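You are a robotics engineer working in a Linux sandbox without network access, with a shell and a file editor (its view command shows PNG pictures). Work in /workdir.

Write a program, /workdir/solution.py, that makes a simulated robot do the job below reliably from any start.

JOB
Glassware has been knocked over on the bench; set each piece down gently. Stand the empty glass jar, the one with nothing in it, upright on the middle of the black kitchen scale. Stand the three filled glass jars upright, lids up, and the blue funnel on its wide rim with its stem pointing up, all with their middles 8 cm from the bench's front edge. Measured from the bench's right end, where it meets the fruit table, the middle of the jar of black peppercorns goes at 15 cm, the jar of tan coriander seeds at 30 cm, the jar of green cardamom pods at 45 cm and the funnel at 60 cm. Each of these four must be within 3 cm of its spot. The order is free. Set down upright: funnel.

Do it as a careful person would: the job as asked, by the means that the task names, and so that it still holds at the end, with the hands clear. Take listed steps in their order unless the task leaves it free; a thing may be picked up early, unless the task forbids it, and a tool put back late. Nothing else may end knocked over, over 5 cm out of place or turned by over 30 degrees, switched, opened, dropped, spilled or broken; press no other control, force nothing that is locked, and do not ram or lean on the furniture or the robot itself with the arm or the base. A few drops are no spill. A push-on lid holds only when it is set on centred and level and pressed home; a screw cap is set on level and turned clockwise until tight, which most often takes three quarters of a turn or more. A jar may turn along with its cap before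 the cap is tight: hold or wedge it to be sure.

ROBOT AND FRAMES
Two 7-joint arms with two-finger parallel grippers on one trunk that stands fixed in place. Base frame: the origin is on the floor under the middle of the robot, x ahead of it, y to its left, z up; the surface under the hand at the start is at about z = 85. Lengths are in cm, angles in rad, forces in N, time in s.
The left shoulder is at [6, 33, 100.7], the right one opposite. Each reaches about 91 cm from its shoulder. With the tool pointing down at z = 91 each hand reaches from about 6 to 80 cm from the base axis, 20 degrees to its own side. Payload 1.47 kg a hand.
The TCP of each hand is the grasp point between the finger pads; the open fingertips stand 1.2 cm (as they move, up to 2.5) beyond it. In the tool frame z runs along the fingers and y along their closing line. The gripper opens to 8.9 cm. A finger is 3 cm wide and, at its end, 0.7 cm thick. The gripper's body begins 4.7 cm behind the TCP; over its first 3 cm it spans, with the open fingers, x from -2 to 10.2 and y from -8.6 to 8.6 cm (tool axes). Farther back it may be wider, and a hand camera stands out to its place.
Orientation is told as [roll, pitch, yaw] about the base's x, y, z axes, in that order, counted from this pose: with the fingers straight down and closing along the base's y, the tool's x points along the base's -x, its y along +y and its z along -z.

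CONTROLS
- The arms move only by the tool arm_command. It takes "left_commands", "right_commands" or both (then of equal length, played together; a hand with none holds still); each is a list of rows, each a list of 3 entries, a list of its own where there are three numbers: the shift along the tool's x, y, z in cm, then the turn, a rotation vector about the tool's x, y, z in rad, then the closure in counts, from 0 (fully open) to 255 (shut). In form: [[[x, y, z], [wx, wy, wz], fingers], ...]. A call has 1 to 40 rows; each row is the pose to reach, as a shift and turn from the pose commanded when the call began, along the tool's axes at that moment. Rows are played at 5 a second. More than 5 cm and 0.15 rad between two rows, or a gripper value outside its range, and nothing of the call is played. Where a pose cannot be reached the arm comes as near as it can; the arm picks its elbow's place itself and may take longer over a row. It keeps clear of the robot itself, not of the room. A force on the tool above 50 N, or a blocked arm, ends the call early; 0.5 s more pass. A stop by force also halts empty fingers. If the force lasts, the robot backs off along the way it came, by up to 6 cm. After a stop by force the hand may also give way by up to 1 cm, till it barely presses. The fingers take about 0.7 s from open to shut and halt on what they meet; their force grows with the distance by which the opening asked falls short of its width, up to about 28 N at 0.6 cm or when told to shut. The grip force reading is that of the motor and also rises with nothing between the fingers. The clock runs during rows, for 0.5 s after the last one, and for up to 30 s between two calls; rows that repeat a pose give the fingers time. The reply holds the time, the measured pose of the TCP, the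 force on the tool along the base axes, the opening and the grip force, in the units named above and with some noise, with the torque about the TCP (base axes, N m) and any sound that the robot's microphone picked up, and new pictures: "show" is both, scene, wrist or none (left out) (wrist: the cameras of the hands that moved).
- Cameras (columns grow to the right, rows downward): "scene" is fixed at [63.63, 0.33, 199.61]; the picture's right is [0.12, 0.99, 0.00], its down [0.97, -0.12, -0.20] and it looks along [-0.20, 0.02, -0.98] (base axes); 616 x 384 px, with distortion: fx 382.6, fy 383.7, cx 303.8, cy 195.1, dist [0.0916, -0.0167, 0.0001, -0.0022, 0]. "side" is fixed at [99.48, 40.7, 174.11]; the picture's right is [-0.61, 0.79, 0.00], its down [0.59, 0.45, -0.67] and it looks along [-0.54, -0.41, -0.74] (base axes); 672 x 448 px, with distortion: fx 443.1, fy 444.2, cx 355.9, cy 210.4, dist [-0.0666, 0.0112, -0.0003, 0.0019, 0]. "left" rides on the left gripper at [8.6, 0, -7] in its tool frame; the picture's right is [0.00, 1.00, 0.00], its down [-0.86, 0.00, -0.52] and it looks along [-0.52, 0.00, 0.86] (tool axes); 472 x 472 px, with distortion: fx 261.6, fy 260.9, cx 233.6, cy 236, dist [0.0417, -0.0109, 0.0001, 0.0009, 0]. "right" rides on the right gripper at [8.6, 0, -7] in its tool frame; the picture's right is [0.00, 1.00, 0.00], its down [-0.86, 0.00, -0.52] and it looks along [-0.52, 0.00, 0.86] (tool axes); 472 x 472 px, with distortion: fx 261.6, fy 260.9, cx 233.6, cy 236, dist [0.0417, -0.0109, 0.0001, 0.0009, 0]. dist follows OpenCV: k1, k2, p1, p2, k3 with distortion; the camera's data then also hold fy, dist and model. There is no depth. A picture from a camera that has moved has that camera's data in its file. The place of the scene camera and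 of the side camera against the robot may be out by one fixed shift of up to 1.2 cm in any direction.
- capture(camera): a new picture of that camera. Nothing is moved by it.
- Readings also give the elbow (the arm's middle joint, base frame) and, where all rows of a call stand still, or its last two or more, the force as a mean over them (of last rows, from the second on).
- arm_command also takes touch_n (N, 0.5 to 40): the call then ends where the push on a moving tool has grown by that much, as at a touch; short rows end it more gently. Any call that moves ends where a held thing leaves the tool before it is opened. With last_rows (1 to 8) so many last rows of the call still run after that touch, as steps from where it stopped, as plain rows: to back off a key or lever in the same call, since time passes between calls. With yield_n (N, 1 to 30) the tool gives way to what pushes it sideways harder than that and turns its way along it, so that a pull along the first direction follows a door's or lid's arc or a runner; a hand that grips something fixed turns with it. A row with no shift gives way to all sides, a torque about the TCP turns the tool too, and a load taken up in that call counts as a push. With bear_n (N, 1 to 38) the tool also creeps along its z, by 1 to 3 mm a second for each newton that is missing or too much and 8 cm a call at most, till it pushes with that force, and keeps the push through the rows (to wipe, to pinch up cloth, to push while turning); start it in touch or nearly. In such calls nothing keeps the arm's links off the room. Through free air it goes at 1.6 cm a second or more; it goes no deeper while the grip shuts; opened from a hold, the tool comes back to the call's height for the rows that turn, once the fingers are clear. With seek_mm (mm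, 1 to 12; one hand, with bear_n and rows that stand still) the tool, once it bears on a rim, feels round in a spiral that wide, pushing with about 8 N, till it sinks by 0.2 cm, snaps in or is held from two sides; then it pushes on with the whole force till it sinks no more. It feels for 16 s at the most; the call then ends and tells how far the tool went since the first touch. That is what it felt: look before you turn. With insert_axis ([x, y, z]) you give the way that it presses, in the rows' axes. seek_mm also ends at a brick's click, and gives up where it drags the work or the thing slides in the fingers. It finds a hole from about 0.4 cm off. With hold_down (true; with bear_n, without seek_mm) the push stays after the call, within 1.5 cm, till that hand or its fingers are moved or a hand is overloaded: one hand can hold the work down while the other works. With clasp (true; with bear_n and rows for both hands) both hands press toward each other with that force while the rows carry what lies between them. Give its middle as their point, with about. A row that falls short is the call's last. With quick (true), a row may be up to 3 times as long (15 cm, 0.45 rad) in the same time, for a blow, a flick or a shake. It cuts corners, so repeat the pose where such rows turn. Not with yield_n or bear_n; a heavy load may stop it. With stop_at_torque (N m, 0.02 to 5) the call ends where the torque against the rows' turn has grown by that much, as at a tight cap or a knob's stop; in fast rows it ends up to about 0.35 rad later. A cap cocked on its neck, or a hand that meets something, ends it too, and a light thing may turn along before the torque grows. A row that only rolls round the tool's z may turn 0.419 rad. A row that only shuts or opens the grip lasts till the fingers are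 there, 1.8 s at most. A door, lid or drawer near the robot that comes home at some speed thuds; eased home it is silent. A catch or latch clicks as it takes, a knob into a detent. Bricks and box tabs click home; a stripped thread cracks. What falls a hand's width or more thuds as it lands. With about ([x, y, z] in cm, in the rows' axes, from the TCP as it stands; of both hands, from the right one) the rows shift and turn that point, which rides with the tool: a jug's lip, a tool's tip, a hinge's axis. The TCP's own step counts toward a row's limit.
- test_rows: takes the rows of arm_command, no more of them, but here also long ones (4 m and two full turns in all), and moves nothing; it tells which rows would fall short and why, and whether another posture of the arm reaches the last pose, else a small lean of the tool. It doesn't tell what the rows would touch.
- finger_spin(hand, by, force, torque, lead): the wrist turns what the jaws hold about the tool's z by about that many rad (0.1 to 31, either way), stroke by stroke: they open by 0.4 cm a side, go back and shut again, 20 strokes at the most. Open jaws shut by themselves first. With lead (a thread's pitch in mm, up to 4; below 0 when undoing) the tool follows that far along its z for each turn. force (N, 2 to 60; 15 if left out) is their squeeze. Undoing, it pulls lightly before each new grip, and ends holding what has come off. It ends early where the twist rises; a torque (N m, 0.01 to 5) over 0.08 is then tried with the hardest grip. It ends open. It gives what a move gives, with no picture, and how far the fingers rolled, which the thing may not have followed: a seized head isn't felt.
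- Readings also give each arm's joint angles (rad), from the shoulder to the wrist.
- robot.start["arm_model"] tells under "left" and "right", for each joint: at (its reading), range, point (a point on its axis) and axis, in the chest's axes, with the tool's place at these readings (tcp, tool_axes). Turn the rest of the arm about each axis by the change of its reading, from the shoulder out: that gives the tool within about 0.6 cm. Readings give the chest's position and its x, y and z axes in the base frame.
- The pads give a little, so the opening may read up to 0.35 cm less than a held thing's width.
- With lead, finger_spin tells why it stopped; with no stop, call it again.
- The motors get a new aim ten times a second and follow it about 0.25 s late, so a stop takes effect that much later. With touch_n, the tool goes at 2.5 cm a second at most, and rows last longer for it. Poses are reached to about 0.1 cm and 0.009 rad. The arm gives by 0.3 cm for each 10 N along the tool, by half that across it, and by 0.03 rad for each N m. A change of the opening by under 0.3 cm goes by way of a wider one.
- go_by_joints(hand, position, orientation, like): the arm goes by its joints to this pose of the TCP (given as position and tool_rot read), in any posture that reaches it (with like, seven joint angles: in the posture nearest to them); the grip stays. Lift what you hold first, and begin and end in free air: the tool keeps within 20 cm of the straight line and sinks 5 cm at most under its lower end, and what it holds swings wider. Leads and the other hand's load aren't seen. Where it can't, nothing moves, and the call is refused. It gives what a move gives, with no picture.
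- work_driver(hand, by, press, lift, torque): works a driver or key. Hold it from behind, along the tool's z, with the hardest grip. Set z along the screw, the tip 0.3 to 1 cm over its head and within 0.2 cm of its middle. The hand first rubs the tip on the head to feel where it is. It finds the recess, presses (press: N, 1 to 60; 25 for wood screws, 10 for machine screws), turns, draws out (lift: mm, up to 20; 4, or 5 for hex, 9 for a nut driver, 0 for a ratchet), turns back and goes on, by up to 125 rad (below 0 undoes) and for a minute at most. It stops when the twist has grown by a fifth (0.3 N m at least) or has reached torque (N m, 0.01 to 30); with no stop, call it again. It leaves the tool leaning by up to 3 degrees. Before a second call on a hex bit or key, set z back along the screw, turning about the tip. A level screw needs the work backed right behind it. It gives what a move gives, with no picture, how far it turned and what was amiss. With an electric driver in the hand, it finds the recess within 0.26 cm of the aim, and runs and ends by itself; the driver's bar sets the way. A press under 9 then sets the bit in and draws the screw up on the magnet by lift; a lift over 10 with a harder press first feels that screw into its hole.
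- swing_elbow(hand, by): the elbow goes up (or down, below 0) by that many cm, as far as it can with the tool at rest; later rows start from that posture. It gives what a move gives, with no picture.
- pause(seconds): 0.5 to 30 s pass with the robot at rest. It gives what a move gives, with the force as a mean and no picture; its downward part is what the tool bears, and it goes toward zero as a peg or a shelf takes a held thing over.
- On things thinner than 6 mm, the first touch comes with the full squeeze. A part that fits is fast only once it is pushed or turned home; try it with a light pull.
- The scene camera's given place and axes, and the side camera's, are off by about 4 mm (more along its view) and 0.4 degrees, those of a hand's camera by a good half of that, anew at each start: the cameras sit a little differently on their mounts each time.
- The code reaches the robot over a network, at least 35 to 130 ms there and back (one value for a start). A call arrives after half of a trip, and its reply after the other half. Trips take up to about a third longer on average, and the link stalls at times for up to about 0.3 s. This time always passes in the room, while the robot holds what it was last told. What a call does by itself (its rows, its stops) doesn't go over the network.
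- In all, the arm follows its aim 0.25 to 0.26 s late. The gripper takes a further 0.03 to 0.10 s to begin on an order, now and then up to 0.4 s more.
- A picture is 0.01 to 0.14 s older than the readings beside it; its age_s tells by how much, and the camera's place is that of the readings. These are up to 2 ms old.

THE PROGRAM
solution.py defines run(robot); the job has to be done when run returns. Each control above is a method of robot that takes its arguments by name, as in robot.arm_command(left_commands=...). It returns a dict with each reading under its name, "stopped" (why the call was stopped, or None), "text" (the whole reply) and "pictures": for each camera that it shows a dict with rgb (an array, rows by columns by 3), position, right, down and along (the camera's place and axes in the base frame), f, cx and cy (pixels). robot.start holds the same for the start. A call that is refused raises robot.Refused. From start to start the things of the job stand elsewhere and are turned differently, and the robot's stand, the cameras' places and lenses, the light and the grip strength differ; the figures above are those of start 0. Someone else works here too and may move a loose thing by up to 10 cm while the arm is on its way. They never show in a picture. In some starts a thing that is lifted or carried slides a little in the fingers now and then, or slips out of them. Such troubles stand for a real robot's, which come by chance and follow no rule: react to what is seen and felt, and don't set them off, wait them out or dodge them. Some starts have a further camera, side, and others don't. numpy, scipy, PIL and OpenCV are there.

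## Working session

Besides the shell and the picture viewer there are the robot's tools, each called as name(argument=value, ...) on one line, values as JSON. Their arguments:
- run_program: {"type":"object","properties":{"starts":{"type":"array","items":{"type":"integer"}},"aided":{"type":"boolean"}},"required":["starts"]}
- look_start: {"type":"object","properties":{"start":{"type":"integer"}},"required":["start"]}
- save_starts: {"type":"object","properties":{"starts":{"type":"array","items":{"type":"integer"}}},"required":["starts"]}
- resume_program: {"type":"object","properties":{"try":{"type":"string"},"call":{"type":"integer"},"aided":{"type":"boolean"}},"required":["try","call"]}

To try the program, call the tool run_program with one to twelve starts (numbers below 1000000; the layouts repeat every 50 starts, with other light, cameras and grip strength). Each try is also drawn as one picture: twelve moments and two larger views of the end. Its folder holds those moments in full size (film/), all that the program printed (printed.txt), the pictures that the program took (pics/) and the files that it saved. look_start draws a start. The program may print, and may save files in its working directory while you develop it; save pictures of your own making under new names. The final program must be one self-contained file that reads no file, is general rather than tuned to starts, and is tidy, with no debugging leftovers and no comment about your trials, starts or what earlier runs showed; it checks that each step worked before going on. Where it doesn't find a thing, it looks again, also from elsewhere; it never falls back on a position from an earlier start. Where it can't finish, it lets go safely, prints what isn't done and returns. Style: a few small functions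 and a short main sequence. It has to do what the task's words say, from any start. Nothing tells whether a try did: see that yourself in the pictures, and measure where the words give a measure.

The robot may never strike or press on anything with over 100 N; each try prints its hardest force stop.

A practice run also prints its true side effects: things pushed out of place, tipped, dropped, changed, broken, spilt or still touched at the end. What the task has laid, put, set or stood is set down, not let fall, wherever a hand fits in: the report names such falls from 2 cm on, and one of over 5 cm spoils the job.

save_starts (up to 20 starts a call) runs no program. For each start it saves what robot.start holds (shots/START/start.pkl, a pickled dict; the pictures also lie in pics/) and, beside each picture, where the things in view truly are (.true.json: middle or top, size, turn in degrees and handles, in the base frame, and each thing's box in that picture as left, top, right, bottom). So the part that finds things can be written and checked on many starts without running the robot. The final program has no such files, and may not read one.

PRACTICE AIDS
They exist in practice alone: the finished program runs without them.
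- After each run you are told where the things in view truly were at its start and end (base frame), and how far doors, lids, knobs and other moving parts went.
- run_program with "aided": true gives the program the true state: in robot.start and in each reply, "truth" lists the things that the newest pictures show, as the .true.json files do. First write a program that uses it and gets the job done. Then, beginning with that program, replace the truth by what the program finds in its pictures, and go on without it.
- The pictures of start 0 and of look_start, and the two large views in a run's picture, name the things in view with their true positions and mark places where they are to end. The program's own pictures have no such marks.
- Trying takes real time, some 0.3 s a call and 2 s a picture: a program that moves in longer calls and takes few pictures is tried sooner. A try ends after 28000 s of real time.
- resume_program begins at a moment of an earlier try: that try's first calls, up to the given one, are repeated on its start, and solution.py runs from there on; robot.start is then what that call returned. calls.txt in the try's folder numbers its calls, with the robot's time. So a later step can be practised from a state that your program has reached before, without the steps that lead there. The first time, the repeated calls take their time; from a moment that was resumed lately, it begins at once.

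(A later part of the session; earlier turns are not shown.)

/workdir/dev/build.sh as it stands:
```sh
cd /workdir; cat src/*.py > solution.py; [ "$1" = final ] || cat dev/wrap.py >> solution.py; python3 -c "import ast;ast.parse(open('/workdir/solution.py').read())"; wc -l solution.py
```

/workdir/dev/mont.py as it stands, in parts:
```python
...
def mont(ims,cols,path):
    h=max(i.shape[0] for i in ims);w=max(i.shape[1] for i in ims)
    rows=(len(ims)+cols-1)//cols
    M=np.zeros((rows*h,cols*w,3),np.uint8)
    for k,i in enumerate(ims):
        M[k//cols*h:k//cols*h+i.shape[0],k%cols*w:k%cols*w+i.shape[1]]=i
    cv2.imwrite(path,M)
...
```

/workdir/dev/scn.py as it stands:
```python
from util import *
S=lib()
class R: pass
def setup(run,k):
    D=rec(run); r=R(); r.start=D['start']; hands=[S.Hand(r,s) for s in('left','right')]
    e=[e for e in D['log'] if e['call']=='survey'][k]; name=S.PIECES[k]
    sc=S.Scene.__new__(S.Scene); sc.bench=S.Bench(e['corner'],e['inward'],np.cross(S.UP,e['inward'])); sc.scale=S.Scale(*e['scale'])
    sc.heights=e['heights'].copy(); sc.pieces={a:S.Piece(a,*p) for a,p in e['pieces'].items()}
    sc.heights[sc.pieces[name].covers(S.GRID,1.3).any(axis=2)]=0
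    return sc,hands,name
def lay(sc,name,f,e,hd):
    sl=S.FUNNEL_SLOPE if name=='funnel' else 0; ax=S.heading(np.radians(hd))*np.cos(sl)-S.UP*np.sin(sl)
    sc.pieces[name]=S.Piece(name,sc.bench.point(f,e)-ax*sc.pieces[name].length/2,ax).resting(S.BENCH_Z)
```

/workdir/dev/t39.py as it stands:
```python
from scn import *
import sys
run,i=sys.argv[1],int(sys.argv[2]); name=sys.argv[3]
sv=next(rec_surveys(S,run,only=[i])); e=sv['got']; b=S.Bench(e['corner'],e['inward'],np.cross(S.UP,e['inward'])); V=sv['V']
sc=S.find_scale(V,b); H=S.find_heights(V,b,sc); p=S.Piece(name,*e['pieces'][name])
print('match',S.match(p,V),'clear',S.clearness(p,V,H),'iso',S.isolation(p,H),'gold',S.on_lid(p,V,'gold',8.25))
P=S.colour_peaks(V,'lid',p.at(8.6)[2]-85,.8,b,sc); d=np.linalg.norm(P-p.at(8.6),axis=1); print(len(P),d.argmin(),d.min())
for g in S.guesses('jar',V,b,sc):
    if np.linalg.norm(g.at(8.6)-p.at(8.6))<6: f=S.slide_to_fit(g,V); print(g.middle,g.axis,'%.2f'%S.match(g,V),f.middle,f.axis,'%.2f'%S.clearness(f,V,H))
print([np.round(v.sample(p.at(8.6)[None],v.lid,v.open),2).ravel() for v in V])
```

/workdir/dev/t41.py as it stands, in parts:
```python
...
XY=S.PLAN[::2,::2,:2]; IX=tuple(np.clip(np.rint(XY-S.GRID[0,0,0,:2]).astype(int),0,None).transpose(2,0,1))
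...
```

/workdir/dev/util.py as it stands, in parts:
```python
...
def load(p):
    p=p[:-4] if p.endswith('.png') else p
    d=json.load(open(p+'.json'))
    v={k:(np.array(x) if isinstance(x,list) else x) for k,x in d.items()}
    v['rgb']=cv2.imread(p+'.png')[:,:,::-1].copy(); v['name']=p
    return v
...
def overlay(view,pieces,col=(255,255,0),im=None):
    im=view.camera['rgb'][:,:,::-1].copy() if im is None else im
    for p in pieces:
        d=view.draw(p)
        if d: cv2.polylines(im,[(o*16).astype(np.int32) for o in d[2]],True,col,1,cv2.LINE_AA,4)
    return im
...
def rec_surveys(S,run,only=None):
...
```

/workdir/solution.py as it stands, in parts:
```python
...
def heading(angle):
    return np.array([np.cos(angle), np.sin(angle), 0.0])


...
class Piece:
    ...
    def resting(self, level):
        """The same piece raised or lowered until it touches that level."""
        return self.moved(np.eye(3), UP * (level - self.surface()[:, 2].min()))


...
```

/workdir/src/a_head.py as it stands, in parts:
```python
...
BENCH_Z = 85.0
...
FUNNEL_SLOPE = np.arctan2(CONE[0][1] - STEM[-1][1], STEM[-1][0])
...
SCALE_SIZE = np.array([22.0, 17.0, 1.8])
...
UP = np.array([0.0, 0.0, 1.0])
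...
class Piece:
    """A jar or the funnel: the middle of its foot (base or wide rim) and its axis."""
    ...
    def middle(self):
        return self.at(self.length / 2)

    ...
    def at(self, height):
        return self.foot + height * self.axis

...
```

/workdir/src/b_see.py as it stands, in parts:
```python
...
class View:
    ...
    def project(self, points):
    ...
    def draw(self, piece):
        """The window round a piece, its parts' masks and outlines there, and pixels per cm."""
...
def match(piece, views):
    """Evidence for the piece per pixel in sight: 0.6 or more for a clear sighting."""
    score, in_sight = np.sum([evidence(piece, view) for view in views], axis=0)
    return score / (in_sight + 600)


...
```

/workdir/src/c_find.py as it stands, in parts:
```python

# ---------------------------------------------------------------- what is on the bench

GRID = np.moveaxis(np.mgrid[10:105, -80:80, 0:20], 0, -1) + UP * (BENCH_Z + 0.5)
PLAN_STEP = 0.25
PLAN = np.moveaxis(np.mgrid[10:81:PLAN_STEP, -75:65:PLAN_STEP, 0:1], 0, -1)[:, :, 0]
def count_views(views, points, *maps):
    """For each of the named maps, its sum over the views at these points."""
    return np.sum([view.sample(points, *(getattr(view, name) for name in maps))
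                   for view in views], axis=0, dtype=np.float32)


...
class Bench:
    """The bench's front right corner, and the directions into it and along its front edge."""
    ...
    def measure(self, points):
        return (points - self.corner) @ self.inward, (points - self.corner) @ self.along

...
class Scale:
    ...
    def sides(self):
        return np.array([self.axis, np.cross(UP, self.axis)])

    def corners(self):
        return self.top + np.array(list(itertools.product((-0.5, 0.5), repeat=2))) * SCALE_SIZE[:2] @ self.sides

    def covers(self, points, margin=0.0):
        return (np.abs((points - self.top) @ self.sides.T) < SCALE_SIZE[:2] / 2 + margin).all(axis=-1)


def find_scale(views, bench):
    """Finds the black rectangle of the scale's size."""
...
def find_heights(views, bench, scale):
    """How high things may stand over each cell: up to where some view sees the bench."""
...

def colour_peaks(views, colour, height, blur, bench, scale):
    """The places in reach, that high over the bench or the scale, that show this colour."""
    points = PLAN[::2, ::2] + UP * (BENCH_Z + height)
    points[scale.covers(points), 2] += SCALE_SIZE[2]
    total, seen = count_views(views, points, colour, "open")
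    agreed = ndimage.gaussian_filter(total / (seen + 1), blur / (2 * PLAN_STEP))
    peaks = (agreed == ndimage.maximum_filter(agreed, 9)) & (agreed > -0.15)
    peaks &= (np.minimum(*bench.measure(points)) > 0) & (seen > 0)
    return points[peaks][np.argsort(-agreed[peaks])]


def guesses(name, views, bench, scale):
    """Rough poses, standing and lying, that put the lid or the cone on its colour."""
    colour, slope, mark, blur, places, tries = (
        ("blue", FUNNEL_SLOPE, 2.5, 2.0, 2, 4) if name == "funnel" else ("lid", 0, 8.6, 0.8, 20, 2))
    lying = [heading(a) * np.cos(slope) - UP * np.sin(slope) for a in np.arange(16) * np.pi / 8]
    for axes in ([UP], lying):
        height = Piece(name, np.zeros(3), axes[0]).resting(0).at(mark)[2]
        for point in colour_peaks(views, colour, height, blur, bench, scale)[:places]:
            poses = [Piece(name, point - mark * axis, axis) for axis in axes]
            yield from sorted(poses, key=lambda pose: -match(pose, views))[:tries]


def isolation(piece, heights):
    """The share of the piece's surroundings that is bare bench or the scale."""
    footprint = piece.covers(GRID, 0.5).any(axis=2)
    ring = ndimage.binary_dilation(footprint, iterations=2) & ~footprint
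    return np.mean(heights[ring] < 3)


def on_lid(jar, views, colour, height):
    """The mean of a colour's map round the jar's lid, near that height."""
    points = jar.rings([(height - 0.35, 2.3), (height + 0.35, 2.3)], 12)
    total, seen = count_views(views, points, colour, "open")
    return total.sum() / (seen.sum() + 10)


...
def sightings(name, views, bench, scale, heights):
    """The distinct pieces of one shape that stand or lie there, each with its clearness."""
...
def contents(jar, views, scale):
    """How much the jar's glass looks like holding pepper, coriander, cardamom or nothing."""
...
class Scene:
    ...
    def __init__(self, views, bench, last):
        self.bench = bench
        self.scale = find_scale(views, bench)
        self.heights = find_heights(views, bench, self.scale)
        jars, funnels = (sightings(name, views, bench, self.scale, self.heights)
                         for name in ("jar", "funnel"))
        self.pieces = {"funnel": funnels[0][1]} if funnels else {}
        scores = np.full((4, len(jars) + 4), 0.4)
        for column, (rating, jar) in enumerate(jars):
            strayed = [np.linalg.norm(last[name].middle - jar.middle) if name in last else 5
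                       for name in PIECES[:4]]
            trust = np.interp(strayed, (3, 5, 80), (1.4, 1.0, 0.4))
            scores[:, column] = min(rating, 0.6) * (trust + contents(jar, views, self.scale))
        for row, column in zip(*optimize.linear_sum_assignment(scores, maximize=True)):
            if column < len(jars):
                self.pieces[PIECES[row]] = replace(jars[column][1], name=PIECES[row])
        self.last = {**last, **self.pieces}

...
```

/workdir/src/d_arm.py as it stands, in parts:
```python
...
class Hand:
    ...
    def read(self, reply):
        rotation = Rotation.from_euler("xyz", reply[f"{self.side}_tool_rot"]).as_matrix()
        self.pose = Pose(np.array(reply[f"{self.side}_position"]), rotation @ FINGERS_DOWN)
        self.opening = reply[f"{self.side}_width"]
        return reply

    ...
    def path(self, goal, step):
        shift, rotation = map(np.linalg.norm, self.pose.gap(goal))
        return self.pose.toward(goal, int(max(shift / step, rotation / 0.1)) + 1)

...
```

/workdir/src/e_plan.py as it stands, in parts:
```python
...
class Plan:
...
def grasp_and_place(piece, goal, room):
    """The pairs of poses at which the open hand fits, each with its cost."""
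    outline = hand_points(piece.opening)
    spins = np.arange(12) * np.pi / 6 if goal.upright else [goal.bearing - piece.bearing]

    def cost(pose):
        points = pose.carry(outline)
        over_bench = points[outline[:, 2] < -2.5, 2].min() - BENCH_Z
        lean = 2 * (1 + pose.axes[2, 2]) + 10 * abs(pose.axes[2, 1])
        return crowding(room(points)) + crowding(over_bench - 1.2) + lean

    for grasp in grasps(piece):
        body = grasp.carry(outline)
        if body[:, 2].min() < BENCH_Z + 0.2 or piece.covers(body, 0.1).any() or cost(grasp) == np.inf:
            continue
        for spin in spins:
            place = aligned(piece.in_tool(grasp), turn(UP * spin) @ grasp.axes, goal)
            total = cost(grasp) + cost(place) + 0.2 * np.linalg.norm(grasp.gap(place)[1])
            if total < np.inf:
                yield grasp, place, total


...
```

```bash
cd /workdir && python3 - <<'E'
p='src/c_find.py'; s=open(p).read()
old=s[s.index("def colour_peaks"):s.index("def guesses")]
new='''def colour_peaks(views, colour, height, blur, bench, scale):
    """The places, that high over the bench or the scale, where this colour stands out most."""
    points = PLAN[::2, ::2] + UP * (BENCH_Z + height)
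    points[scale.covers(points), 2] += SCALE_SIZE[2]
    total, seen = count_views(views, points, colour, "open")
    near, around = (ndimage.gaussian_filter(total / (seen + 1), width / (2 * PLAN_STEP))
                    for width in (blur, 4 * blur))
    contrast = near - around
    peaks = (contrast == ndimage.maximum_filter(contrast, 9)) & (seen > 0)
    peaks &= np.minimum(*bench.measure(points)) > 0
    return points[peaks][np.argsort(-contrast[peaks])]


'''
s=s.replace(old,new)
s=s.replace('''        ("blue", FUNNEL_SLOPE, 2.5, 2.0, 2, 4) if name == "funnel" else ("lid", 0, 8.6, 0.8, 20, 2))''','''        ("blue", FUNNEL_SLOPE, 2.5, 2.0, 3, 4) if name == "funnel" else ("lid", 0, 8.6, 0.8, 12, 2))''')
open(p,'w').write(s)
E
cat > dev/t44.py <<'E'
from scn import *
import sys,itertools,time
SET=pickle.load(open(f'out/set{sys.argv[1]}.pkl','rb')); OUT=[]
for run,G in itertools.groupby(SET,key=lambda o:o['run']):
    G=list(G)
    for sv in rec_surveys(S,run,only=[o['i'] for o in G]):
        e=sv['got']; b=S.Bench(e['corner'],e['inward'],np.cross(S.UP,e['inward'])); V=sv['V']; t0=time.process_time()
        sc=S.find_scale(V,b); H=S.find_heights(V,b,sc)
        J=[(c,j.foot,j.axis,S.contents(j,V,sc),S.match(j,V),S.isolation(j,H),S.on_lid(j,V,'gold',8.25),S.on_lid(j,V,'lustre',8.95)) for c,j in S.sightings('jar',V,b,sc,H)]
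        U=[(c,j.foot,j.axis) for c,j in S.sightings('funnel',V,b,sc,H)]
        OUT.append(dict(run=run,i=sv['i'],J=J,U=U,truth=sv['truth'],pieces=e['pieces'],t=time.process_time()-t0))
pickle.dump(OUT,open(f'out/sg{sys.argv[1]}.pkl','wb'))
E
export OMP_NUM_THREADS=1; time (python3 dev/t44.py 0 & python3 dev/t44.py 1; wait)
```

```text
Still running in the background as job /tmp/bash_jobs.1000/6e64eb08a69c (pid 5283).
```

```bash
cd /workdir && cat > dev/t45.py <<'E'
from scn import *
F=pickle.load(open('out/sg0.pkl','rb'))+pickle.load(open('out/sg1.pkl','rb')); print(len(F),'time',np.percentile([o['t'] for o in F],[50,100]))
R=[];P=[];U=[];UF=[]
for o in F:
    T=[t for t in o['truth'] if t['name']=='glass spice jar']; hit=set(); tag=(o['run'][5:],o['i'])
    for c,f,a,k,m,iso,g,l in o['J']:
        j=S.Piece('j',f,a); d=[np.linalg.norm(t['centre']-j.middle) for t in T]; n=int(np.argmin(d))
        row=(round(min(c,.6)*(1+k.max()),2),'c%.2f m%.2f i%.2f g%.2f l%.2f'%(c,m,iso,g,l),k,j.middle.round(),j.upright,tag,round(d[n],1))
        if d[n]<1.5: hit.add(n); R.append(row)
        else: P.append(row)
    for n in set(range(len(T)))-hit: print('missed',tag,T[n]['centre'],T[n]['tilt'])
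    tf=[t for t in o['truth'] if t['name']=='funnel']
    if not o['U']: print('no funnel',tag); continue
    u=S.Piece('funnel',*o['U'][0][1:]); p=S.Piece('funnel',*o['pieces']['funnel']); U.append((round(o['U'][0][0],2),np.linalg.norm(u.middle-p.middle).round(1),round(u.axis@p.axis,3),tag)); UF+=[(round(x[0],2),x[1].round(),tag) for x in o['U'][1:]]
k=lambda r:r[0]
print(len(R),'real'); [print(*r) for r in sorted(R,key=k)[:8]]
print(len(P),'phantom'); [print(*r) for r in sorted(P,key=k)[::-1][:10]]
print('funnel',sorted(U)[:3],sorted(U,key=lambda u:-u[1])[:3],sorted(U,key=lambda u:u[2])[:2],len(UF),sorted(UF,key=k)[-3:])
E
while [ ! -f /tmp/bash_jobs.1000/6e64eb08a69c/rc ]; do sleep 5; done; python3 dev/t45.py
```

```text
197 time [12.41 15.6 ]
missed ('011_start19', 163) [84.2, 23.7, 87.7] 90
missed ('011_start19', 214) [84.2, 23.7, 87.7] 90
missed ('011_start19', 241) [84.2, 23.7, 87.7] 90
missed ('012_start25', 324) [30.2, -22.1, 90.0] 180
missed ('008_start9', 140) [30.1, -17.3, 89.6] 0
missed ('011_start17', 250) [47.9, 15.1, 87.7] 90
782 real
0.69 c1.23 m1.29 i0.95 g0.87 l0.91 [0.15 0.02 0.   0.14] [ 68. -24.  90.] True ('009_start6', 9) 0.3
0.69 c1.10 m1.13 i0.98 g0.49 l0.64 [0.15 0.03 0.   0.12] [ 30. -32.  90.] True ('012_start23', 253) 0.3
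0.69 c1.14 m1.19 i0.95 g0.52 l0.78 [0.16 0.07 0.   0.06] [ 30. -32.  90.] True ('008_start9', 140) 0.3
0.69 c1.06 m1.17 i0.90 g0.63 l0.76 [0.12 0.05 0.   0.16] [ 30. -37.  90.] True ('010_start15', 212) 0.3
0.69 c1.07 m1.18 i0.90 g0.65 l0.85 [0.12 0.04 0.   0.16] [ 30. -37.  90.] True ('010_start15', 326) 0.4
0.7 c1.10 m1.12 i0.98 g0.50 l0.67 [0.16 0.04 0.   0.1 ] [ 30. -32.  90.] True ('012_start23', 199) 0.3
0.7 c1.14 m1.16 i0.98 g0.54 l0.72 [0.17 0.03 0.   0.1 ] [ 30. -32.  90.] True ('012_start23', 226) 0.2
0.7 c1.14 m1.20 i0.95 g0.55 l0.82 [0.17 0.07 0.   0.04] [ 30. -32.  90.] True ('008_start9', 63) 0.3
401 phantom
0.69 c0.56 m0.28 i0.89 g0.70 l0.53 [0.06 0.06 0.   0.22] [ 32. -21.  88.] False ('008_start9', 140) 4.7
0.6 c0.43 m0.58 i1.00 g0.18 l0.10 [0.  0.  0.  0.4] [28. 37. 89.] False ('009_start18', 117) 7.5
0.57 c0.46 m0.71 i0.64 g0.75 l1.78 [0.03 0.03 0.04 0.26] [ 85. -21.  90.] True ('010_start13', 202) 42.4
0.57 c0.47 m0.47 i1.00 g0.74 l1.35 [0.07 0.21 0.   0.  ] [77. 43. 88.] False ('009_start8', 117) 44.6
0.56 c0.45 m0.80 i0.57 g0.84 l3.15 [0.13 0.23 0.   0.  ] [83. 32. 90.] True ('010_start15', 326) 47.9
0.55 c0.43 m0.83 i0.52 g0.86 l3.41 [0.09 0.26 0.   0.  ] [83. 32. 90.] True ('011_start20', 225) 41.7
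0.55 c0.44 m0.84 i0.52 g0.86 l3.37 [0.1  0.25 0.   0.  ] [83. 32. 90.] True ('011_start20', 61) 46.3
0.54 c0.43 m0.47 i0.83 g0.68 l1.11 [0.04 0.25 0.   0.  ] [80. 45. 88.] False ('012_start24', 61) 50.3
0.54 c0.43 m0.79 i0.55 g0.83 l3.11 [0.12 0.24 0.   0.  ] [83. 32. 90.] True ('010_start15', 266) 47.9
0.54 c0.44 m0.80 i0.55 g0.84 l3.23 [0.13 0.24 0.   0.  ] [83. 32. 90.] True ('010_start15', 212) 42.9
funnel [(np.float64(0.56), np.float64(0.0), np.float64(1.0), ('012_start24', 172)), (np.float64(0.57), np.float64(0.0), np.float64(1.0), ('012_start24', 199)), (np.float64(0.63), np.float64(0.0), np.float64(1.0), ('012_start23', 172))] [(np.float64(0.72), np.float64(0.1), np.float64(1.0), ('012_start25', 66)), (np.float64(0.67), np.float64(0.1), np.float64(1.0), ('012_start24', 87)), (np.float64(0.68), np.float64(0.0), np.float64(1.0), ('008_start1', 9))] [(np.float64(0.68), np.float64(0.0), np.float64(1.0), ('008_start1', 9)), (np.float64(0.69), np.float64(0.0), np.float64(1.0), ('008_start1', 36))] 0 []
```

```bash
cd /workdir && export OMP_NUM_THREADS=1; python3 dev/t39.py runs/008_start9 140 "coriander jar"; python3 - <<'E'
import sys; sys.path.insert(0,'dev')
from scn import *
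run,i='runs/008_start9',140
sv=next(rec_surveys(S,run,only=[i])); e=sv['got']; V=sv['V']; p=S.Piece('j',*e['pieces']['coriander jar']); ims=[]; ims2=[]
for v in V:
    d=v.draw(p)
    if d is None or v.open[d[0]].mean()<.3: continue
    c=v.project(p.middle).astype(int); M=np.array([[3,0,(50-c[0])*3],[0,3,(50-c[1])*3]],float)
    ims.append(cv2.warpAffine(overlay(v,[p]),M,(300,300))); ims2.append(cv2.warpAffine(np.dstack([(v.lid*127+128).astype(np.uint8)]*3),M,(300,300)))
mont(ims+ims2,len(ims),'out/a.png')
E
```

```text
match 0.7755838525544273 clear 0.7571175703507504 iso 0.9761904761904762 gold 0.64786005
84 3 2.553224335358229
[ 32.5  -18.5   89.75] [0. 0. 1.] 0.04 [ 30.25 -17.38  89.75] [0. 0. 1.] 0.76
[array([-0.,  0.], dtype=float32), array([-0.,  0.], dtype=float32), array([0., 0.], dtype=float32), array([-0.,  0.], dtype=float32), array([1., 1.], dtype=float32), array([0.8, 1. ], dtype=float32), array([-0.,  0.], dtype=float32), array([-0.,  0.], dtype=float32), array([-1.,  1.], dtype=float32), array([-0.,  0.], dtype=float32)]
```

View /workdir/out/a.png

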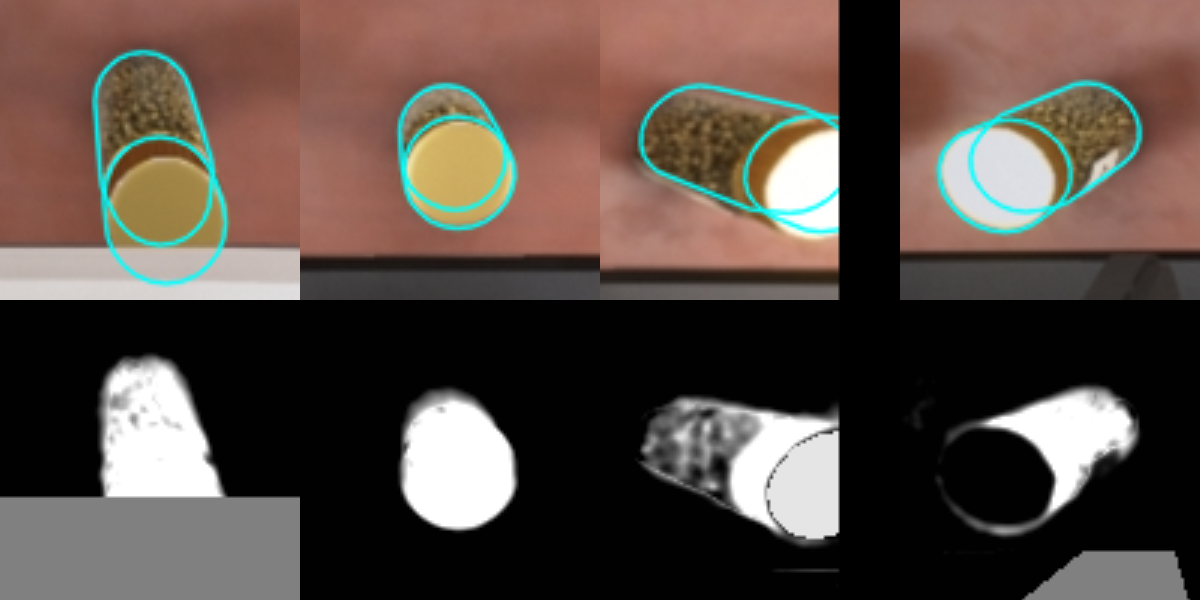

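```bash
cd /workdir && cat > dev/t43.py <<'E'
from t41 import *
def dist(label,f,up):
    R=[]
    for o in F:
        (lid,gold,lus,seen),ok=[o['M'][up][0].astype(np.float32),o['M'][up][1]]
        a=f(lid,gold,lus,seen,o['H']); pk=(a==nd.maximum_filter(a,9))&ok&(seen>0); P=XY[pk][np.argsort(-a[pk])][:12]
        for j in o['J']:
            p=S.Piece('j',j['foot'],j['axis'])
            if (o['run'][5:],o['i']) in(('012_start25',66),('012_start25',324),('010_start14',87)) and j['name']=='coriander jar': continue
            if p.upright==up: d=np.linalg.norm(P-p.at(8.6)[:2],axis=1); R.append((d.min(),d.argmin()))
    r=np.array(R); print('%-12s'%label,up,len(r),np.percentile(r[:,0],[50,90,97]),np.sort(r[:,0])[-6:],r[:,1].max())
for up in (0,1):
    for a in (.8,1,1.2,1.5,2):
        dist('dog %.1f'%a,lambda l,go,lu,s,H:g(l/(s+1),a)-g(l/(s+1),4*a),up)
E
python3 dev/t43.py
```

```text
dog 0.8      0 475 [0.52 0.89 1.01] [1.1  1.1  1.15 1.18 1.2  1.28] 5.0
dog 1.0      0 475 [0.3  0.46 0.59] [0.66 0.68 0.69 0.69 0.7  0.73] 5.0
dog 1.2      0 475 [0.29 0.45 0.56] [0.76 0.77 0.77 0.78 0.79 0.81] 6.0
dog 1.5      0 475 [0.31 0.72 0.92] [1.26 1.27 1.28 5.99 6.05 6.1 ] 7.0
dog 2.0      0 475 [0.48 5.34 5.62] [5.76 5.82 5.83 5.83 5.84 5.84] 8.0
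dog 0.8      1 306 [0.93 1.33 1.63] [1.79 1.84 2.07 2.09 2.12 2.55] 3.0
dog 1.0      1 306 [0.36 0.81 0.98] [1.24 1.26 1.69 1.86 1.9  1.9 ] 4.0
dog 1.2      1 306 [0.26 0.46 0.65] [0.86 0.98 1.39 1.41 1.44 1.44] 4.0
dog 1.5      1 306 [0.25 0.41 0.58] [0.65 0.65 0.76 0.78 0.8  0.81] 6.0
dog 2.0      1 306 [0.26 0.5  0.65] [0.68 0.76 0.77 0.78 0.8  0.81] 7.0
```

```bash
cd /workdir && python3 - <<'E'
p='src/c_find.py'; s=open(p).read()
old=s[s.index("def guesses"):s.index("def isolation")]
new='''def guesses(name, views, bench, scale):
    """Rough poses, standing and lying, that put the lid or the cone on its colour."""
    colour, slope, mark, blur, places, tries = (
        ("blue", FUNNEL_SLOPE, 2.5, 2, 3, 4) if name == "funnel" else ("lid", 0, 8.6, 1.1, 12, 2))
    lying = [heading(a) * np.cos(slope) - UP * np.sin(slope) for a in np.arange(16) * np.pi / 8]
    for axes, width in (([UP], 1.4 * blur), (lying, blur)):
        height = Piece(name, np.zeros(3), axes[0]).resting(0).at(mark)[2]
        for point in colour_peaks(views, colour, height, width, bench, scale)[:places]:
            poses = [Piece(name, point - mark * axis, axis) for axis in axes]
            yield from sorted(poses, key=lambda pose: -match(pose, views))[:tries]


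'''
s=s.replace(old,new)
s=s.replace("if name in last else 5\n","if name in last else 30\n")
s=s.replace('''        return self.top + np.array(list(itertools.product((-0.5, 0.5), repeat=2))) * SCALE_SIZE[:2] @ self.sides

    def covers(self, points, margin=0.0):
        return (np.abs((points - self.top) @ self.sides.T) < SCALE_SIZE[:2] / 2 + margin).all(axis=-1)
''','''        halves = np.array(list(itertools.product((-0.5, 0.5), repeat=2)))
        return self.top + halves * SCALE_SIZE[:2] @ self.sides

    def covers(self, points, margin=0.0):
        offset = np.abs((points - self.top) @ self.sides.T)
        return (offset < SCALE_SIZE[:2] / 2 + margin).all(axis=-1)
''')
s=s.replace('''

# ---------------------------------------------------------------- what is on the bench''','''

# ---------------------------------------------------------------- what is on the bench''')
if not s.startswith("\n\n"): s="\n"+s
open(p,'w').write(s)
p='src/e_plan.py'; s=open(p).read()
s=s.replace('''        if body[:, 2].min() < BENCH_Z + 0.2 or piece.covers(body, 0.1).any() or cost(grasp) == np.inf:
            continue
''','''        if (body[:, 2].min() < BENCH_Z + 0.2 or piece.covers(body, 0.1).any()
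                or cost(grasp) == np.inf):
            continue
''')
open(p,'w').write(s)
E
sh dev/build.sh; awk 'length>100{print FILENAME": "FNR": "length}' src/*.py; grep -n -B4 -A2 "^# ------" solution.py | head -60
export OMP_NUM_THREADS=1; (python3 dev/t44.py 0 & python3 dev/t44.py 1; wait; python3 dev/t45.py > out/t45.txt) > /dev/null 2>&1 &
```

```text
1015 solution.py
56-class Trouble(Exception):
57-    """A step did not work out."""
58-
59-
60:# ---------------------------------------------------------------- geometry
61-
62-def heading(angle):
--
192-        """The same piece raised or lowered until it touches that level."""
193-        return self.moved(np.eye(3), UP * (level - self.surface()[:, 2].min()))
194-
195-
196:# ---------------------------------------------------------------- pictures
197-
198-def soft(*margins):
--
338-    """Refines a resting piece's place and heading."""
339-    return refine(piece, views, np.eye(3)[:2], [] if piece.upright else [UP], piece.middle)
340-
341-
342:# ---------------------------------------------------------------- what is on the bench
343-
344-GRID = np.moveaxis(np.mgrid[10:105, -80:80, 0:20], 0, -1) + UP * (BENCH_Z + 0.5)
--
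565-        return lambda points: ndimage.map_coordinates(
566-            distance, (points - GRID[0, 0, 0]).T, order=1, mode="nearest").min()
567-
568-
569:# ---------------------------------------------------------------- arms
570-
571-class Chain:
--
708-        self.travel(self.survey_pose(-1))
709-        self.grip(FULL_OPENING)
710-
711-
712:# ---------------------------------------------------------------- planning
713-
714-@dataclass
--
850-    return min(plans, key=lambda plan: (
851-        plan.cost + 1.5 * names.index(plan.piece.name) + 0.5 * tried.count(plan.piece.name)))
852-
853-
854:# ---------------------------------------------------------------- doing the job
855-
856-def photograph(hands, shift):
```

run_program(starts=[25,26,27,28,29,64], aided=true)

```text
start 25: the program ran to its end; ended at 404 s after 159 calls; force stops 0; side effects: none; picture: runs/013_start25/film.png
truly, at the start (base frame, cm): glass spice jar middle [48.1, 1.9, 87.7], turned -90.0 degrees; kitchen scale pan top [35.8, 28.0, 86.8], turned -90.0 degrees; glass spice jar middle [49.1, -13.8, 87.7], turned -90.0 degrees; packing bench top [35.0, 50.0, 85.0], turned -90.0 degrees; glass spice jar middle [57.0, -25.2, 87.7], turned 0.0 degrees; glass spice jar middle [67.1, -28.4, 89.6], turned 130.0 degrees; funnel middle [68.3, 19.4, 87.4], turned -8.0 degrees; lid middle [43.9, 1.9, 87.7], turned -90.0 degrees; kitchen scale tare button middle [25.4, 22.5, 86.9], slid to -0.0 (shut 0.0, open 0.2); lid middle [44.9, -13.8, 87.7], turned -90.0 degrees; kitchen scale middle [34.0, 28.0, 85.9], turned -90.0 degrees
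truly, at the end (base frame, cm): glass spice jar middle [35.0, 28.2, 91.4], turned -29.0 degrees; kitchen scale pan top [35.8, 28.0, 86.8], turned -90.0 degrees; glass spice jar middle [29.8, -7.0, 89.6], turned -96.0 degrees; packing bench top [35.0, 50.0, 85.0], turned -90.0 degrees; glass spice jar middle [30.3, -21.9, 89.6], turned -167.0 degrees; glass spice jar middle [30.0, -36.9, 89.6], turned 161.0 degrees; funnel middle [29.1, 8.6, 91.2], turned 146.0 degrees; lid middle [30.0, -36.9, 93.9], turned 161.0 degrees; lid middle [35.0, 28.2, 95.7], turned -29.0 degrees; lid middle [30.3, -21.9, 93.9], turned -167.0 degrees; kitchen scale middle [34.0, 28.0, 85.9], turned -90.0 degrees; kitchen scale tare button middle [25.4, 22.5, 86.9], slid to -0.0 (shut 0.0, open 0.2); flour scoop middle [59.0, 42.5, 87.1], turned 0.0 degrees; chickpea tub middle [57.0, 55.0, 88.8], turned -90.0 degrees; lid middle [29.8, -7.0, 93.9], turned -96.0 degrees; papaya middle [54.7, -68.2, 94.7], turned -172.0 degrees
truly, parts that move: kitchen scale tare button slides from 0 (shut) to 2 (open) mm: -0 at the start, -0 to -0 on the way, -0 at the end; cash box lid turns from 0 (shut) to 105 (open) degrees: -0 at the start, -0 to -0 on the way, -0 at the end; cash box key turns from 0 (shut) to -90 (open) degrees: -90 at the start, -90 to -90 on the way, -90 at the end
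Looking again, as the right hand did not arrive: stopped in row 3 (right hand): the held thing left the tool; the commanded pose is now the measured one
Looking again, as the cardamom jar has slipped
All five pieces are in place.

start 26: the program ran to its end; ended at 340 s after 140 calls; force stops 0; side effects: none; picture: runs/013_start26/film.png
truly, at the start (base frame, cm): glass spice jar middle [53.1, 6.9, 87.7], turned -90.0 degrees; kitchen scale pan top [40.8, 33.0, 86.8], turned -90.0 degrees; glass spice jar middle [54.1, -8.9, 87.7], turned -90.0 degrees; packing bench top [40.0, 55.0, 85.0], turned -90.0 degrees; glass spice jar middle [62.0, -20.2, 87.7], turned 0.0 degrees; glass spice jar middle [72.1, -20.6, 89.6], turned 156.0 degrees; funnel middle [73.3, 24.4, 87.4], turned -8.0 degrees; lid middle [48.9, 6.9, 87.7], turned -90.0 degrees; lid middle [49.9, -8.9, 87.7], turned -90.0 degrees; kitchen scale tare button middle [30.4, 27.5, 86.9], slid to -0.0 (shut 0.0, open 0.2); kitchen scale middle [39.0, 33.0, 85.9], turned -90.0 degrees
truly, at the end (base frame, cm): glass spice jar middle [40.6, 33.0, 91.4], turned -29.0 degrees; kitchen scale pan top [40.8, 33.0, 86.8], turned -90.0 degrees; glass spice jar middle [35.2, -1.7, 89.6], turned -106.0 degrees; packing bench top [40.0, 55.0, 85.0], turned -90.0 degrees; glass spice jar middle [35.1, -16.8, 89.6], turned -75.0 degrees; glass spice jar middle [35.0, -31.2, 89.6], turned -136.0 degrees; funnel middle [34.8, 13.8, 91.2], turned 145.0 degrees; lid middle [40.6, 33.0, 95.7], turned -29.0 degrees; lid middle [35.0, -31.2, 93.9], turned -136.0 degrees; lid middle [35.1, -16.8, 93.9], turned -75.0 degrees; kitchen scale middle [39.0, 33.0, 85.9], turned -90.0 degrees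; kitchen scale tare button middle [30.4, 27.5, 86.9], slid to -0.0 (shut 0.0, open 0.2); papaya middle [59.7, -63.2, 94.7], turned -172.0 degrees; papaya middle [43.4, -64.5, 86.1], turned 89.0 degrees; papaya middle [35.3, -65.3, 84.5], turned -90.0 degrees; flour scoop middle [64.0, 47.5, 87.1], turned 0.0 degrees
truly, parts that move: kitchen scale tare button slides from 0 (shut) to 2 (open) mm: -0 at the start, -0 to -0 on the way, -0 at the end; cash box lid turns from 0 (shut) to 105 (open) degrees: -0 at the start, -0 to -0 on the way, -0 at the end; cash box key turns from 0 (shut) to -90 (open) degrees: -90 at the start, -90 to -90 on the way, -90 at the end
Looking again, as the right hand did not arrive: stopped in row 4 (right hand): the held thing left the tool; the commanded pose is now the measured one
All five pieces are in place.

start 27: the program ran to its end; ended at 296 s after 121 calls; force stops 0; side effects: none; picture: runs/013_start27/film.png
truly, at the start (base frame, cm): glass spice jar middle [53.1, 1.9, 87.7], turned -90.0 degrees; kitchen scale pan top [40.8, 28.0, 86.8], turned -90.0 degrees; glass spice jar middle [54.1, -13.8, 87.7], turned -90.0 degrees; packing bench top [40.0, 50.0, 85.0], turned -90.0 degrees; glass spice jar middle [62.0, -25.1, 87.7], turned 0.0 degrees; glass spice jar middle [73.2, -23.8, 89.6], turned -173.0 degrees; funnel middle [73.3, 19.4, 87.4], turned -8.0 degrees; kitchen scale tare button middle [30.4, 22.5, 86.9], slid to -0.0 (shut 0.0, open 0.2); lid middle [49.9, -13.8, 87.7], turned -90.0 degrees; lid middle [48.8, 1.9, 87.7], turned -90.0 degrees; kitchen scale middle [39.0, 28.0, 85.9], turned -90.0 degrees
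truly, at the end (base frame, cm): glass spice jar middle [41.0, 28.1, 91.4], turned -29.0 degrees; kitchen scale pan top [40.8, 28.0, 86.8], turned -90.0 degrees; glass spice jar middle [35.2, -7.4, 89.6], turned -107.0 degrees; packing bench top [40.0, 50.0, 85.0], turned -90.0 degrees; glass spice jar middle [35.0, -22.3, 89.6], turned -70.0 degrees; glass spice jar middle [35.1, -36.9, 89.6], turned -143.0 degrees; funnel middle [34.5, 8.3, 91.2], turned 146.0 degrees; lid middle [35.1, -36.9, 93.9], turned -143.0 degrees; lid middle [41.0, 28.1, 95.7], turned -29.0 degrees; lid middle [35.0, -22.3, 93.9], turned -70.0 degrees; kitchen scale middle [39.0, 28.0, 85.9], turned -90.0 degrees; kitchen scale tare button middle [30.4, 22.5, 86.9], slid to -0.0 (shut 0.0, open 0.2); lid middle [35.2, -7.4, 93.9], turned -107.0 degrees; flour scoop middle [64.0, 42.5, 87.1], turned 0.0 degrees; chickpea tub middle [62.0, 55.0, 88.8], turned -90.0 degrees; papaya middle [59.7, -68.2, 94.7], turned -172.0 degrees
truly, parts that move: kitchen scale tare button slides from 0 (shut) to 2 (open) mm: -0 at the start, -0 to -0 on the way, -0 at the end; cash box lid turns from 0 (shut) to 105 (open) degrees: -0 at the start, -0 to -0 on the way, -0 at the end; cash box key turns from 0 (shut) to -90 (open) degrees: -90 at the start, -90 to -90 on the way, -90 at the end
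All five pieces are in place.

start 28: the program ran to its end; ended at 306 s after 121 calls; force stops 0; side effects: none; picture: runs/013_start28/film.png
truly, at the start (base frame, cm): glass spice jar middle [48.1, 1.9, 87.7], turned -90.0 degrees; kitchen scale pan top [35.8, 28.0, 86.8], turned -90.0 degrees; glass spice jar middle [49.1, -13.9, 87.7], turned -90.0 degrees; packing bench top [35.0, 50.0, 85.0], turned -90.0 degrees; glass spice jar middle [57.0, -25.2, 87.7], turned 0.0 degrees; glass spice jar middle [70.7, -25.3, 89.6], turned -80.0 degrees; funnel middle [68.3, 19.4, 87.4], turned -8.0 degrees; lid middle [44.9, -13.8, 87.7], turned -90.0 degrees; lid middle [43.9, 1.9, 87.7], turned -90.0 degrees; kitchen scale tare button middle [25.4, 22.5, 86.9], slid to -0.0 (shut 0.0, open 0.2)
truly, at the end (base frame, cm): glass spice jar middle [35.4, 28.4, 91.4], turned -26.0 degrees; kitchen scale pan top [35.8, 28.0, 86.8], turned -90.0 degrees; glass spice jar middle [29.9, -6.5, 89.6], turned -104.0 degrees; packing bench top [35.0, 50.0, 85.0], turned -90.0 degrees; glass spice jar middle [29.9, -21.6, 89.6], turned -131.0 degrees; glass spice jar middle [29.7, -36.5, 89.6], turned -18.0 degrees; funnel middle [29.2, 9.1, 91.2], turned 148.0 degrees; lid middle [29.7, -36.5, 93.9], turned -18.0 degrees; lid middle [35.4, 28.4, 95.7], turned -26.0 degrees; lid middle [29.9, -21.6, 93.9], turned -131.0 degrees; kitchen scale middle [34.0, 28.0, 85.9], turned -90.0 degrees; kitchen scale tare button middle [25.4, 22.5, 86.9], slid to -0.0 (shut 0.0, open 0.2); flour scoop middle [59.0, 42.5, 87.1], turned 0.0 degrees; chickpea tub middle [57.0, 55.0, 88.8], turned -90.0 degrees; papaya middle [54.7, -68.2, 94.7], turned -172.0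 degrees; lid middle [29.9, -6.5, 93.9], turned -104.0 degrees
truly, parts that move: kitchen scale tare button slides from 0 (shut) to 2 (open) mm: -0 at the start, -0 to -0 on the way, -0 at the end; cash box lid turns from 0 (shut) to 105 (open) degrees: -0 at the start, -0 to -0 on the way, -0 at the end; cash box key turns from 0 (shut) to -90 (open) degrees: -90 at the start, -90 to -90 on the way, -90 at the end
All five pieces are in place.

start 29: the program ran to its end; ended at 348 s after 140 calls; force stops 0; side effects: none; picture: runs/013_start29/film.png
truly, at the start (base frame, cm): glass spice jar middle [48.1, 6.9, 87.7], turned -90.0 degrees; kitchen scale pan top [35.8, 33.0, 86.8], turned -90.0 degrees; glass spice jar middle [49.1, -8.8, 87.7], turned -90.0 degrees; packing bench top [35.0, 55.0, 85.0], turned -90.0 degrees; glass spice jar middle [57.0, -20.2, 87.7], turned 0.0 degrees; glass spice jar middle [66.1, -18.4, 89.6], turned -93.0 degrees; funnel middle [68.3, 24.4, 87.4], turned -8.0 degrees; lid middle [43.9, 6.9, 87.7], turned -90.0 degrees; kitchen scale tare button middle [25.4, 27.5, 86.9], slid to -0.0 (shut 0.0, open 0.2); lid middle [44.9, -8.8, 87.7], turned -90.0 degrees; kitchen scale middle [34.0, 33.0, 85.9], turned -90.0 degrees; cash box key middle [54.6, -2.7, 87.6], turned to -90.0 degrees (shut 0.0, open -90.0)
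truly, at the end (base frame, cm): glass spice jar middle [35.6, 33.3, 91.4], turned -48.0 degrees; kitchen scale pan top [35.8, 33.0, 86.8], turned -90.0 degrees; glass spice jar middle [30.5, -1.5, 89.6], turned -103.0 degrees; packing bench top [35.0, 55.0, 85.0], turned -90.0 degrees; glass spice jar middle [30.3, -16.4, 89.6], turned -39.0 degrees; glass spice jar middle [30.4, -31.1, 89.6], turned -93.0 degrees; funnel middle [29.7, 14.2, 91.2], turned 147.0 degrees; lid middle [35.6, 33.3, 95.7], turned -48.0 degrees; lid middle [30.4, -31.1, 93.9], turned -93.0 degrees; kitchen scale middle [34.0, 33.0, 85.9], turned -90.0 degrees; lid middle [30.3, -16.4, 93.9], turned -39.0 degrees; kitchen scale tare button middle [25.4, 27.5, 86.9], slid to -0.0 (shut 0.0, open 0.2); papaya middle [54.7, -63.2, 94.7], turned -172.0 degrees; flour scoop middle [59.0, 47.5, 87.1], turned 0.0 degrees; papaya middle [38.4, -64.5, 86.1], turned 89.0 degrees; chickpea tub middle [57.0, 60.0, 88.8], turned -90.0 degrees
truly, parts that move: kitchen scale tare button slides from 0 (shut) to 2 (open) mm: -0 at the start, -0 to -0 on the way, -0 at the end; cash box key turns from 0 (shut) to -90 (open) degrees: -90 at the start, -90 to -90 on the way, -90 at the end; cash box lid turns from 0 (shut) to 105 (open) degrees: -0 at the start, -0 to -0 on the way, -0 at the end
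Looking again, as the left hand did not arrive: stopped in row 4 (left hand): the held thing left the tool; the commanded pose is now the measured one
All five pieces are in place.

start 64: the program ran to its end; ended at 350 s after 140 calls; force stops 0; side effects: none; picture: runs/013_start64/film.png
truly, at the start (base frame, cm): glass spice jar middle [48.1, 6.9, 87.7], turned -90.0 degrees; kitchen scale pan top [35.8, 33.0, 86.8], turned -90.0 degrees; glass spice jar middle [49.1, -8.8, 87.7], turned -90.0 degrees; packing bench top [35.0, 55.0, 85.0], turned -90.0 degrees; glass spice jar middle [57.0, -20.1, 87.7], turned 0.0 degrees; glass spice jar middle [65.2, -20.8, 89.6], turned -63.0 degrees; funnel middle [68.3, 24.4, 87.4], turned -8.0 degrees; lid middle [43.8, 6.9, 87.7], turned -90.0 degrees; lid middle [44.9, -8.8, 87.7], turned -90.0 degrees; kitchen scale tare button middle [25.4, 27.5, 86.9], slid to -0.0 (shut 0.0, open 0.2); lid middle [65.2, -20.8, 93.9], turned -63.0 degrees; lid middle [57.0, -24.4, 87.7], turned 0.0 degrees
truly, at the end (base frame, cm): glass spice jar middle [35.1, 33.3, 91.4], turned -24.0 degrees; kitchen scale pan top [35.8, 32.9, 86.8], turned -90.0 degrees; glass spice jar middle [30.1, -1.6, 89.6], turned -108.0 degrees; packing bench top [35.0, 55.0, 85.0], turned -90.0 degrees; glass spice jar middle [30.3, -16.6, 89.6], turned -129.0 degrees; glass spice jar middle [30.1, -31.7, 89.6], turned 27.0 degrees; funnel middle [30.7, 14.1, 91.2], turned 62.0 degrees; lid middle [35.1, 33.3, 95.7], turned -24.0 degrees; lid middle [30.1, -31.7, 93.9], turned 27.0 degrees; kitchen scale middle [34.0, 32.9, 85.9], turned -90.0 degrees; lid middle [30.3, -16.6, 93.9], turned -129.0 degrees; kitchen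 scale tare button middle [25.3, 27.5, 86.9], slid to -0.0 (shut 0.0, open 0.2); papaya middle [54.7, -63.2, 94.7], turned -172.0 degrees; flour scoop middle [59.0, 47.5, 87.1], turned 0.0 degrees; papaya middle [38.5, -64.5, 86.1], turned 89.0 degrees; chickpea tub middle [57.0, 60.0, 88.8], turned -90.0 degrees
truly, parts that move: kitchen scale tare button slides from 0 (shut) to 2 (open) mm: -0 at the start, -0 to -0 on the way, -0 at the end; cash box lid turns from 0 (shut) to 105 (open) degrees: -0 at the start, -0 to -0 on the way, -0 at the end; cash box key turns from 0 (shut) to -90 (open) degrees: -90 at the start, -90 to -90 on the way, -90 at the end
Looking again, as the left hand did not arrive: stopped in row 19 (left hand): the held thing left the tool; the commanded pose is now the measured one
All five pieces are in place.
```

```bash
cd /workdir; cat out/t45.txt | cut -c1-200; python3 dev/ev3.py runs/013_start64; cat dev/ev4.py
```

```text
197 time [11.03 14.72]
missed ('011_start19', 163) [84.2, 23.7, 87.7] 90
missed ('011_start19', 214) [84.2, 23.7, 87.7] 90
missed ('011_start19', 241) [84.2, 23.7, 87.7] 90
missed ('012_start25', 324) [30.2, -22.1, 90.0] 180
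missed ('011_start17', 250) [47.9, 15.1, 87.7] 90
783 real
0.69 c1.23 m1.29 i0.95 g0.87 l0.91 [0.15 0.02 0.   0.14] [ 68. -24.  90.] True ('009_start6', 9) 0.3
0.69 c1.10 m1.13 i0.98 g0.49 l0.64 [0.15 0.04 0.   0.12] [ 30. -32.  90.] True ('012_start23', 253) 0.3
0.69 c1.06 m1.17 i0.90 g0.63 l0.81 [0.12 0.05 0.   0.15] [ 30. -37.  90.] True ('010_start15', 212) 0.4
0.69 c1.09 m1.20 i0.90 g0.66 l0.85 [0.13 0.03 0.   0.15] [ 30. -37.  90.] True ('010_start15', 239) 0.3
0.7 c1.10 m1.12 i0.98 g0.50 l0.68 [0.16 0.04 0.   0.09] [ 30. -32.  90.] True ('012_start23', 199) 0.2
0.7 c1.14 m1.16 i0.98 g0.52 l0.73 [0.17 0.04 0.   0.09] [ 30. -32.  90.] True ('012_start23', 226) 0.2
0.7 c1.14 m1.20 i0.95 g0.55 l0.86 [0.17 0.06 0.   0.05] [ 30. -32.  90.] True ('008_start9', 63) 0.3
0.7 c1.14 m1.19 i0.95 g0.52 l0.79 [0.17 0.06 0.   0.05] [ 30. -32.  90.] True ('008_start9', 90) 0.3
391 phantom
0.6 c0.43 m0.58 i1.00 g0.18 l0.10 [0.  0.  0.  0.4] [28. 37. 89.] False ('009_start18', 117) 7.5
0.57 c0.46 m0.71 i0.64 g0.77 l1.79 [0.03 0.03 0.04 0.26] [ 85. -21.  90.] True ('010_start13', 202) 42.4
0.56 c0.45 m0.80 i0.57 g0.84 l3.21 [0.13 0.23 0.   0.  ] [83. 32. 90.] True ('010_start15', 326) 47.8
0.55 c0.43 m0.83 i0.52 g0.86 l3.42 [0.09 0.26 0.   0.  ] [83. 32. 90.] True ('011_start20', 225) 41.8
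0.55 c0.46 m0.52 i0.89 g0.75 l1.00 [0.   0.14 0.   0.18] [85. 41. 88.] False ('011_start21', 9) 54.3
0.54 c0.43 m0.79 i0.55 g0.83 l3.11 [0.12 0.24 0.   0.  ] [83. 32. 90.] True ('010_start15', 266) 47.9
0.54 c0.45 m0.52 i0.86 g0.73 l0.95 [0.   0.13 0.   0.2 ] [85. 41. 88.] False ('011_start21', 331) 48.1
0.54 c0.43 m0.79 i0.55 g0.84 l2.70 [0.11 0.24 0.   0.  ] [83. 32. 90.] True ('010_start11', 170) 52.3
0.53 c0.41 m0.39 i0.90 g0.60 l0.88 [0.07 0.28 0.   0.  ] [80. 48. 88.] False ('012_start19', 9) 49.6
0.53 c0.42 m0.81 i0.52 g0.85 l3.08 [0.1  0.25 0.   0.  ] [83. 32. 90.] True ('011_start20', 276) 48.1
funnel [(np.float64(0.56), np.float64(0.0), np.float64(1.0), ('012_start24', 172)), (np.float64(0.57), np.float64(0.0), np.float64(1.0), ('012_start24', 199)), (np.float64(0.63), np.float64(0.0), np.f
10 PLAN pepp right [ 65. -20.  85.] (210, -20) roll 0.00 (300, -20) [ 30. -32.  92.] 8 2.0
37 PLAN cori right [ 57. -15.  88.] (270, -55) roll 0.00 (210, 35) [ 31. -16.  91.] 3 2.4
64 PLAN card left [54. -9. 88.] (179, -55) roll -0.00 (179, 35) [31. -2. 91.] 4.5 2.2
91 PLAN empt left [53.  7. 88.] (181, -45) roll 0.00 (181, 45) [36. 33. 93.] 4.5 2.0
118 PLAN funn left [69. 19. 90.] (103, -55) roll -0.00 (193, 58) [32. 14. 95.] 8 3.3
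    132 #108 STOP ['carry', 'move'] in row 19 (left hand): the held thing left the tool; t t 283.6 [40.89, 17.5, 100.94] w 0.0 [0.4, -0.5, 0.4]
142 PLAN funn left [42. 19. 85.] (210, 0) roll 0.00 (210, 0) [30. 13. 96.] 4.5 0.5
from util import *
import sys
D=rec(sys.argv[1]); L=D['log']; a,b=(int(x) for x in sys.argv[2:4]); n=0; h='left'; seen={}
for i,e in enumerate(L):
    n+='kw' in e; r=e.get('reply'); kw=e.get('kw',{})
    h=kw.get('hand') or kw.get('camera') or ('left' if 'left_commands' in kw else 'right' if 'right_commands' in kw else h)
    new=[]
    for t in (r or {}).get('truth',[]):
        if t['name'] in('cash box','glass spice jar','funnel'):
            c=np.array(t.get('centre',t.get('top'))); S=seen.setdefault(t['name'],[])
            if all(np.linalg.norm(c-x)>.4 for x in S): S.append(c); new.append('%s %s y%.0f t%.0f'%(t['name'][:5],c,t['yaw'],t.get('tilt',0)))
    if a<=i<b:
        if r and h+'_position' in r and 'photograph' not in e['stack']:
            R=__import__('scipy.spatial.transform').spatial.transform.Rotation.from_euler('xyz',r[h+'_tool_rot']).as_matrix()@np.diag([-1,1,-1])
            print(i,'#%d'%n,h[0],'/'.join(e['stack'][-3:]),r['time_s'],np.round(r[h+'_position'],1),yp(R),'w',r[h+'_width'],r[h+'_force'],(r['stopped'] or '')[8:60],*new)
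        elif new: print(i,e['call'],*new)
        elif e['call']=='confirmed': print(i,'conf',e['foot'].round(1),e['axis'].round(2),'lift',e['lift'],'c %.1f'%e['cost'])
```

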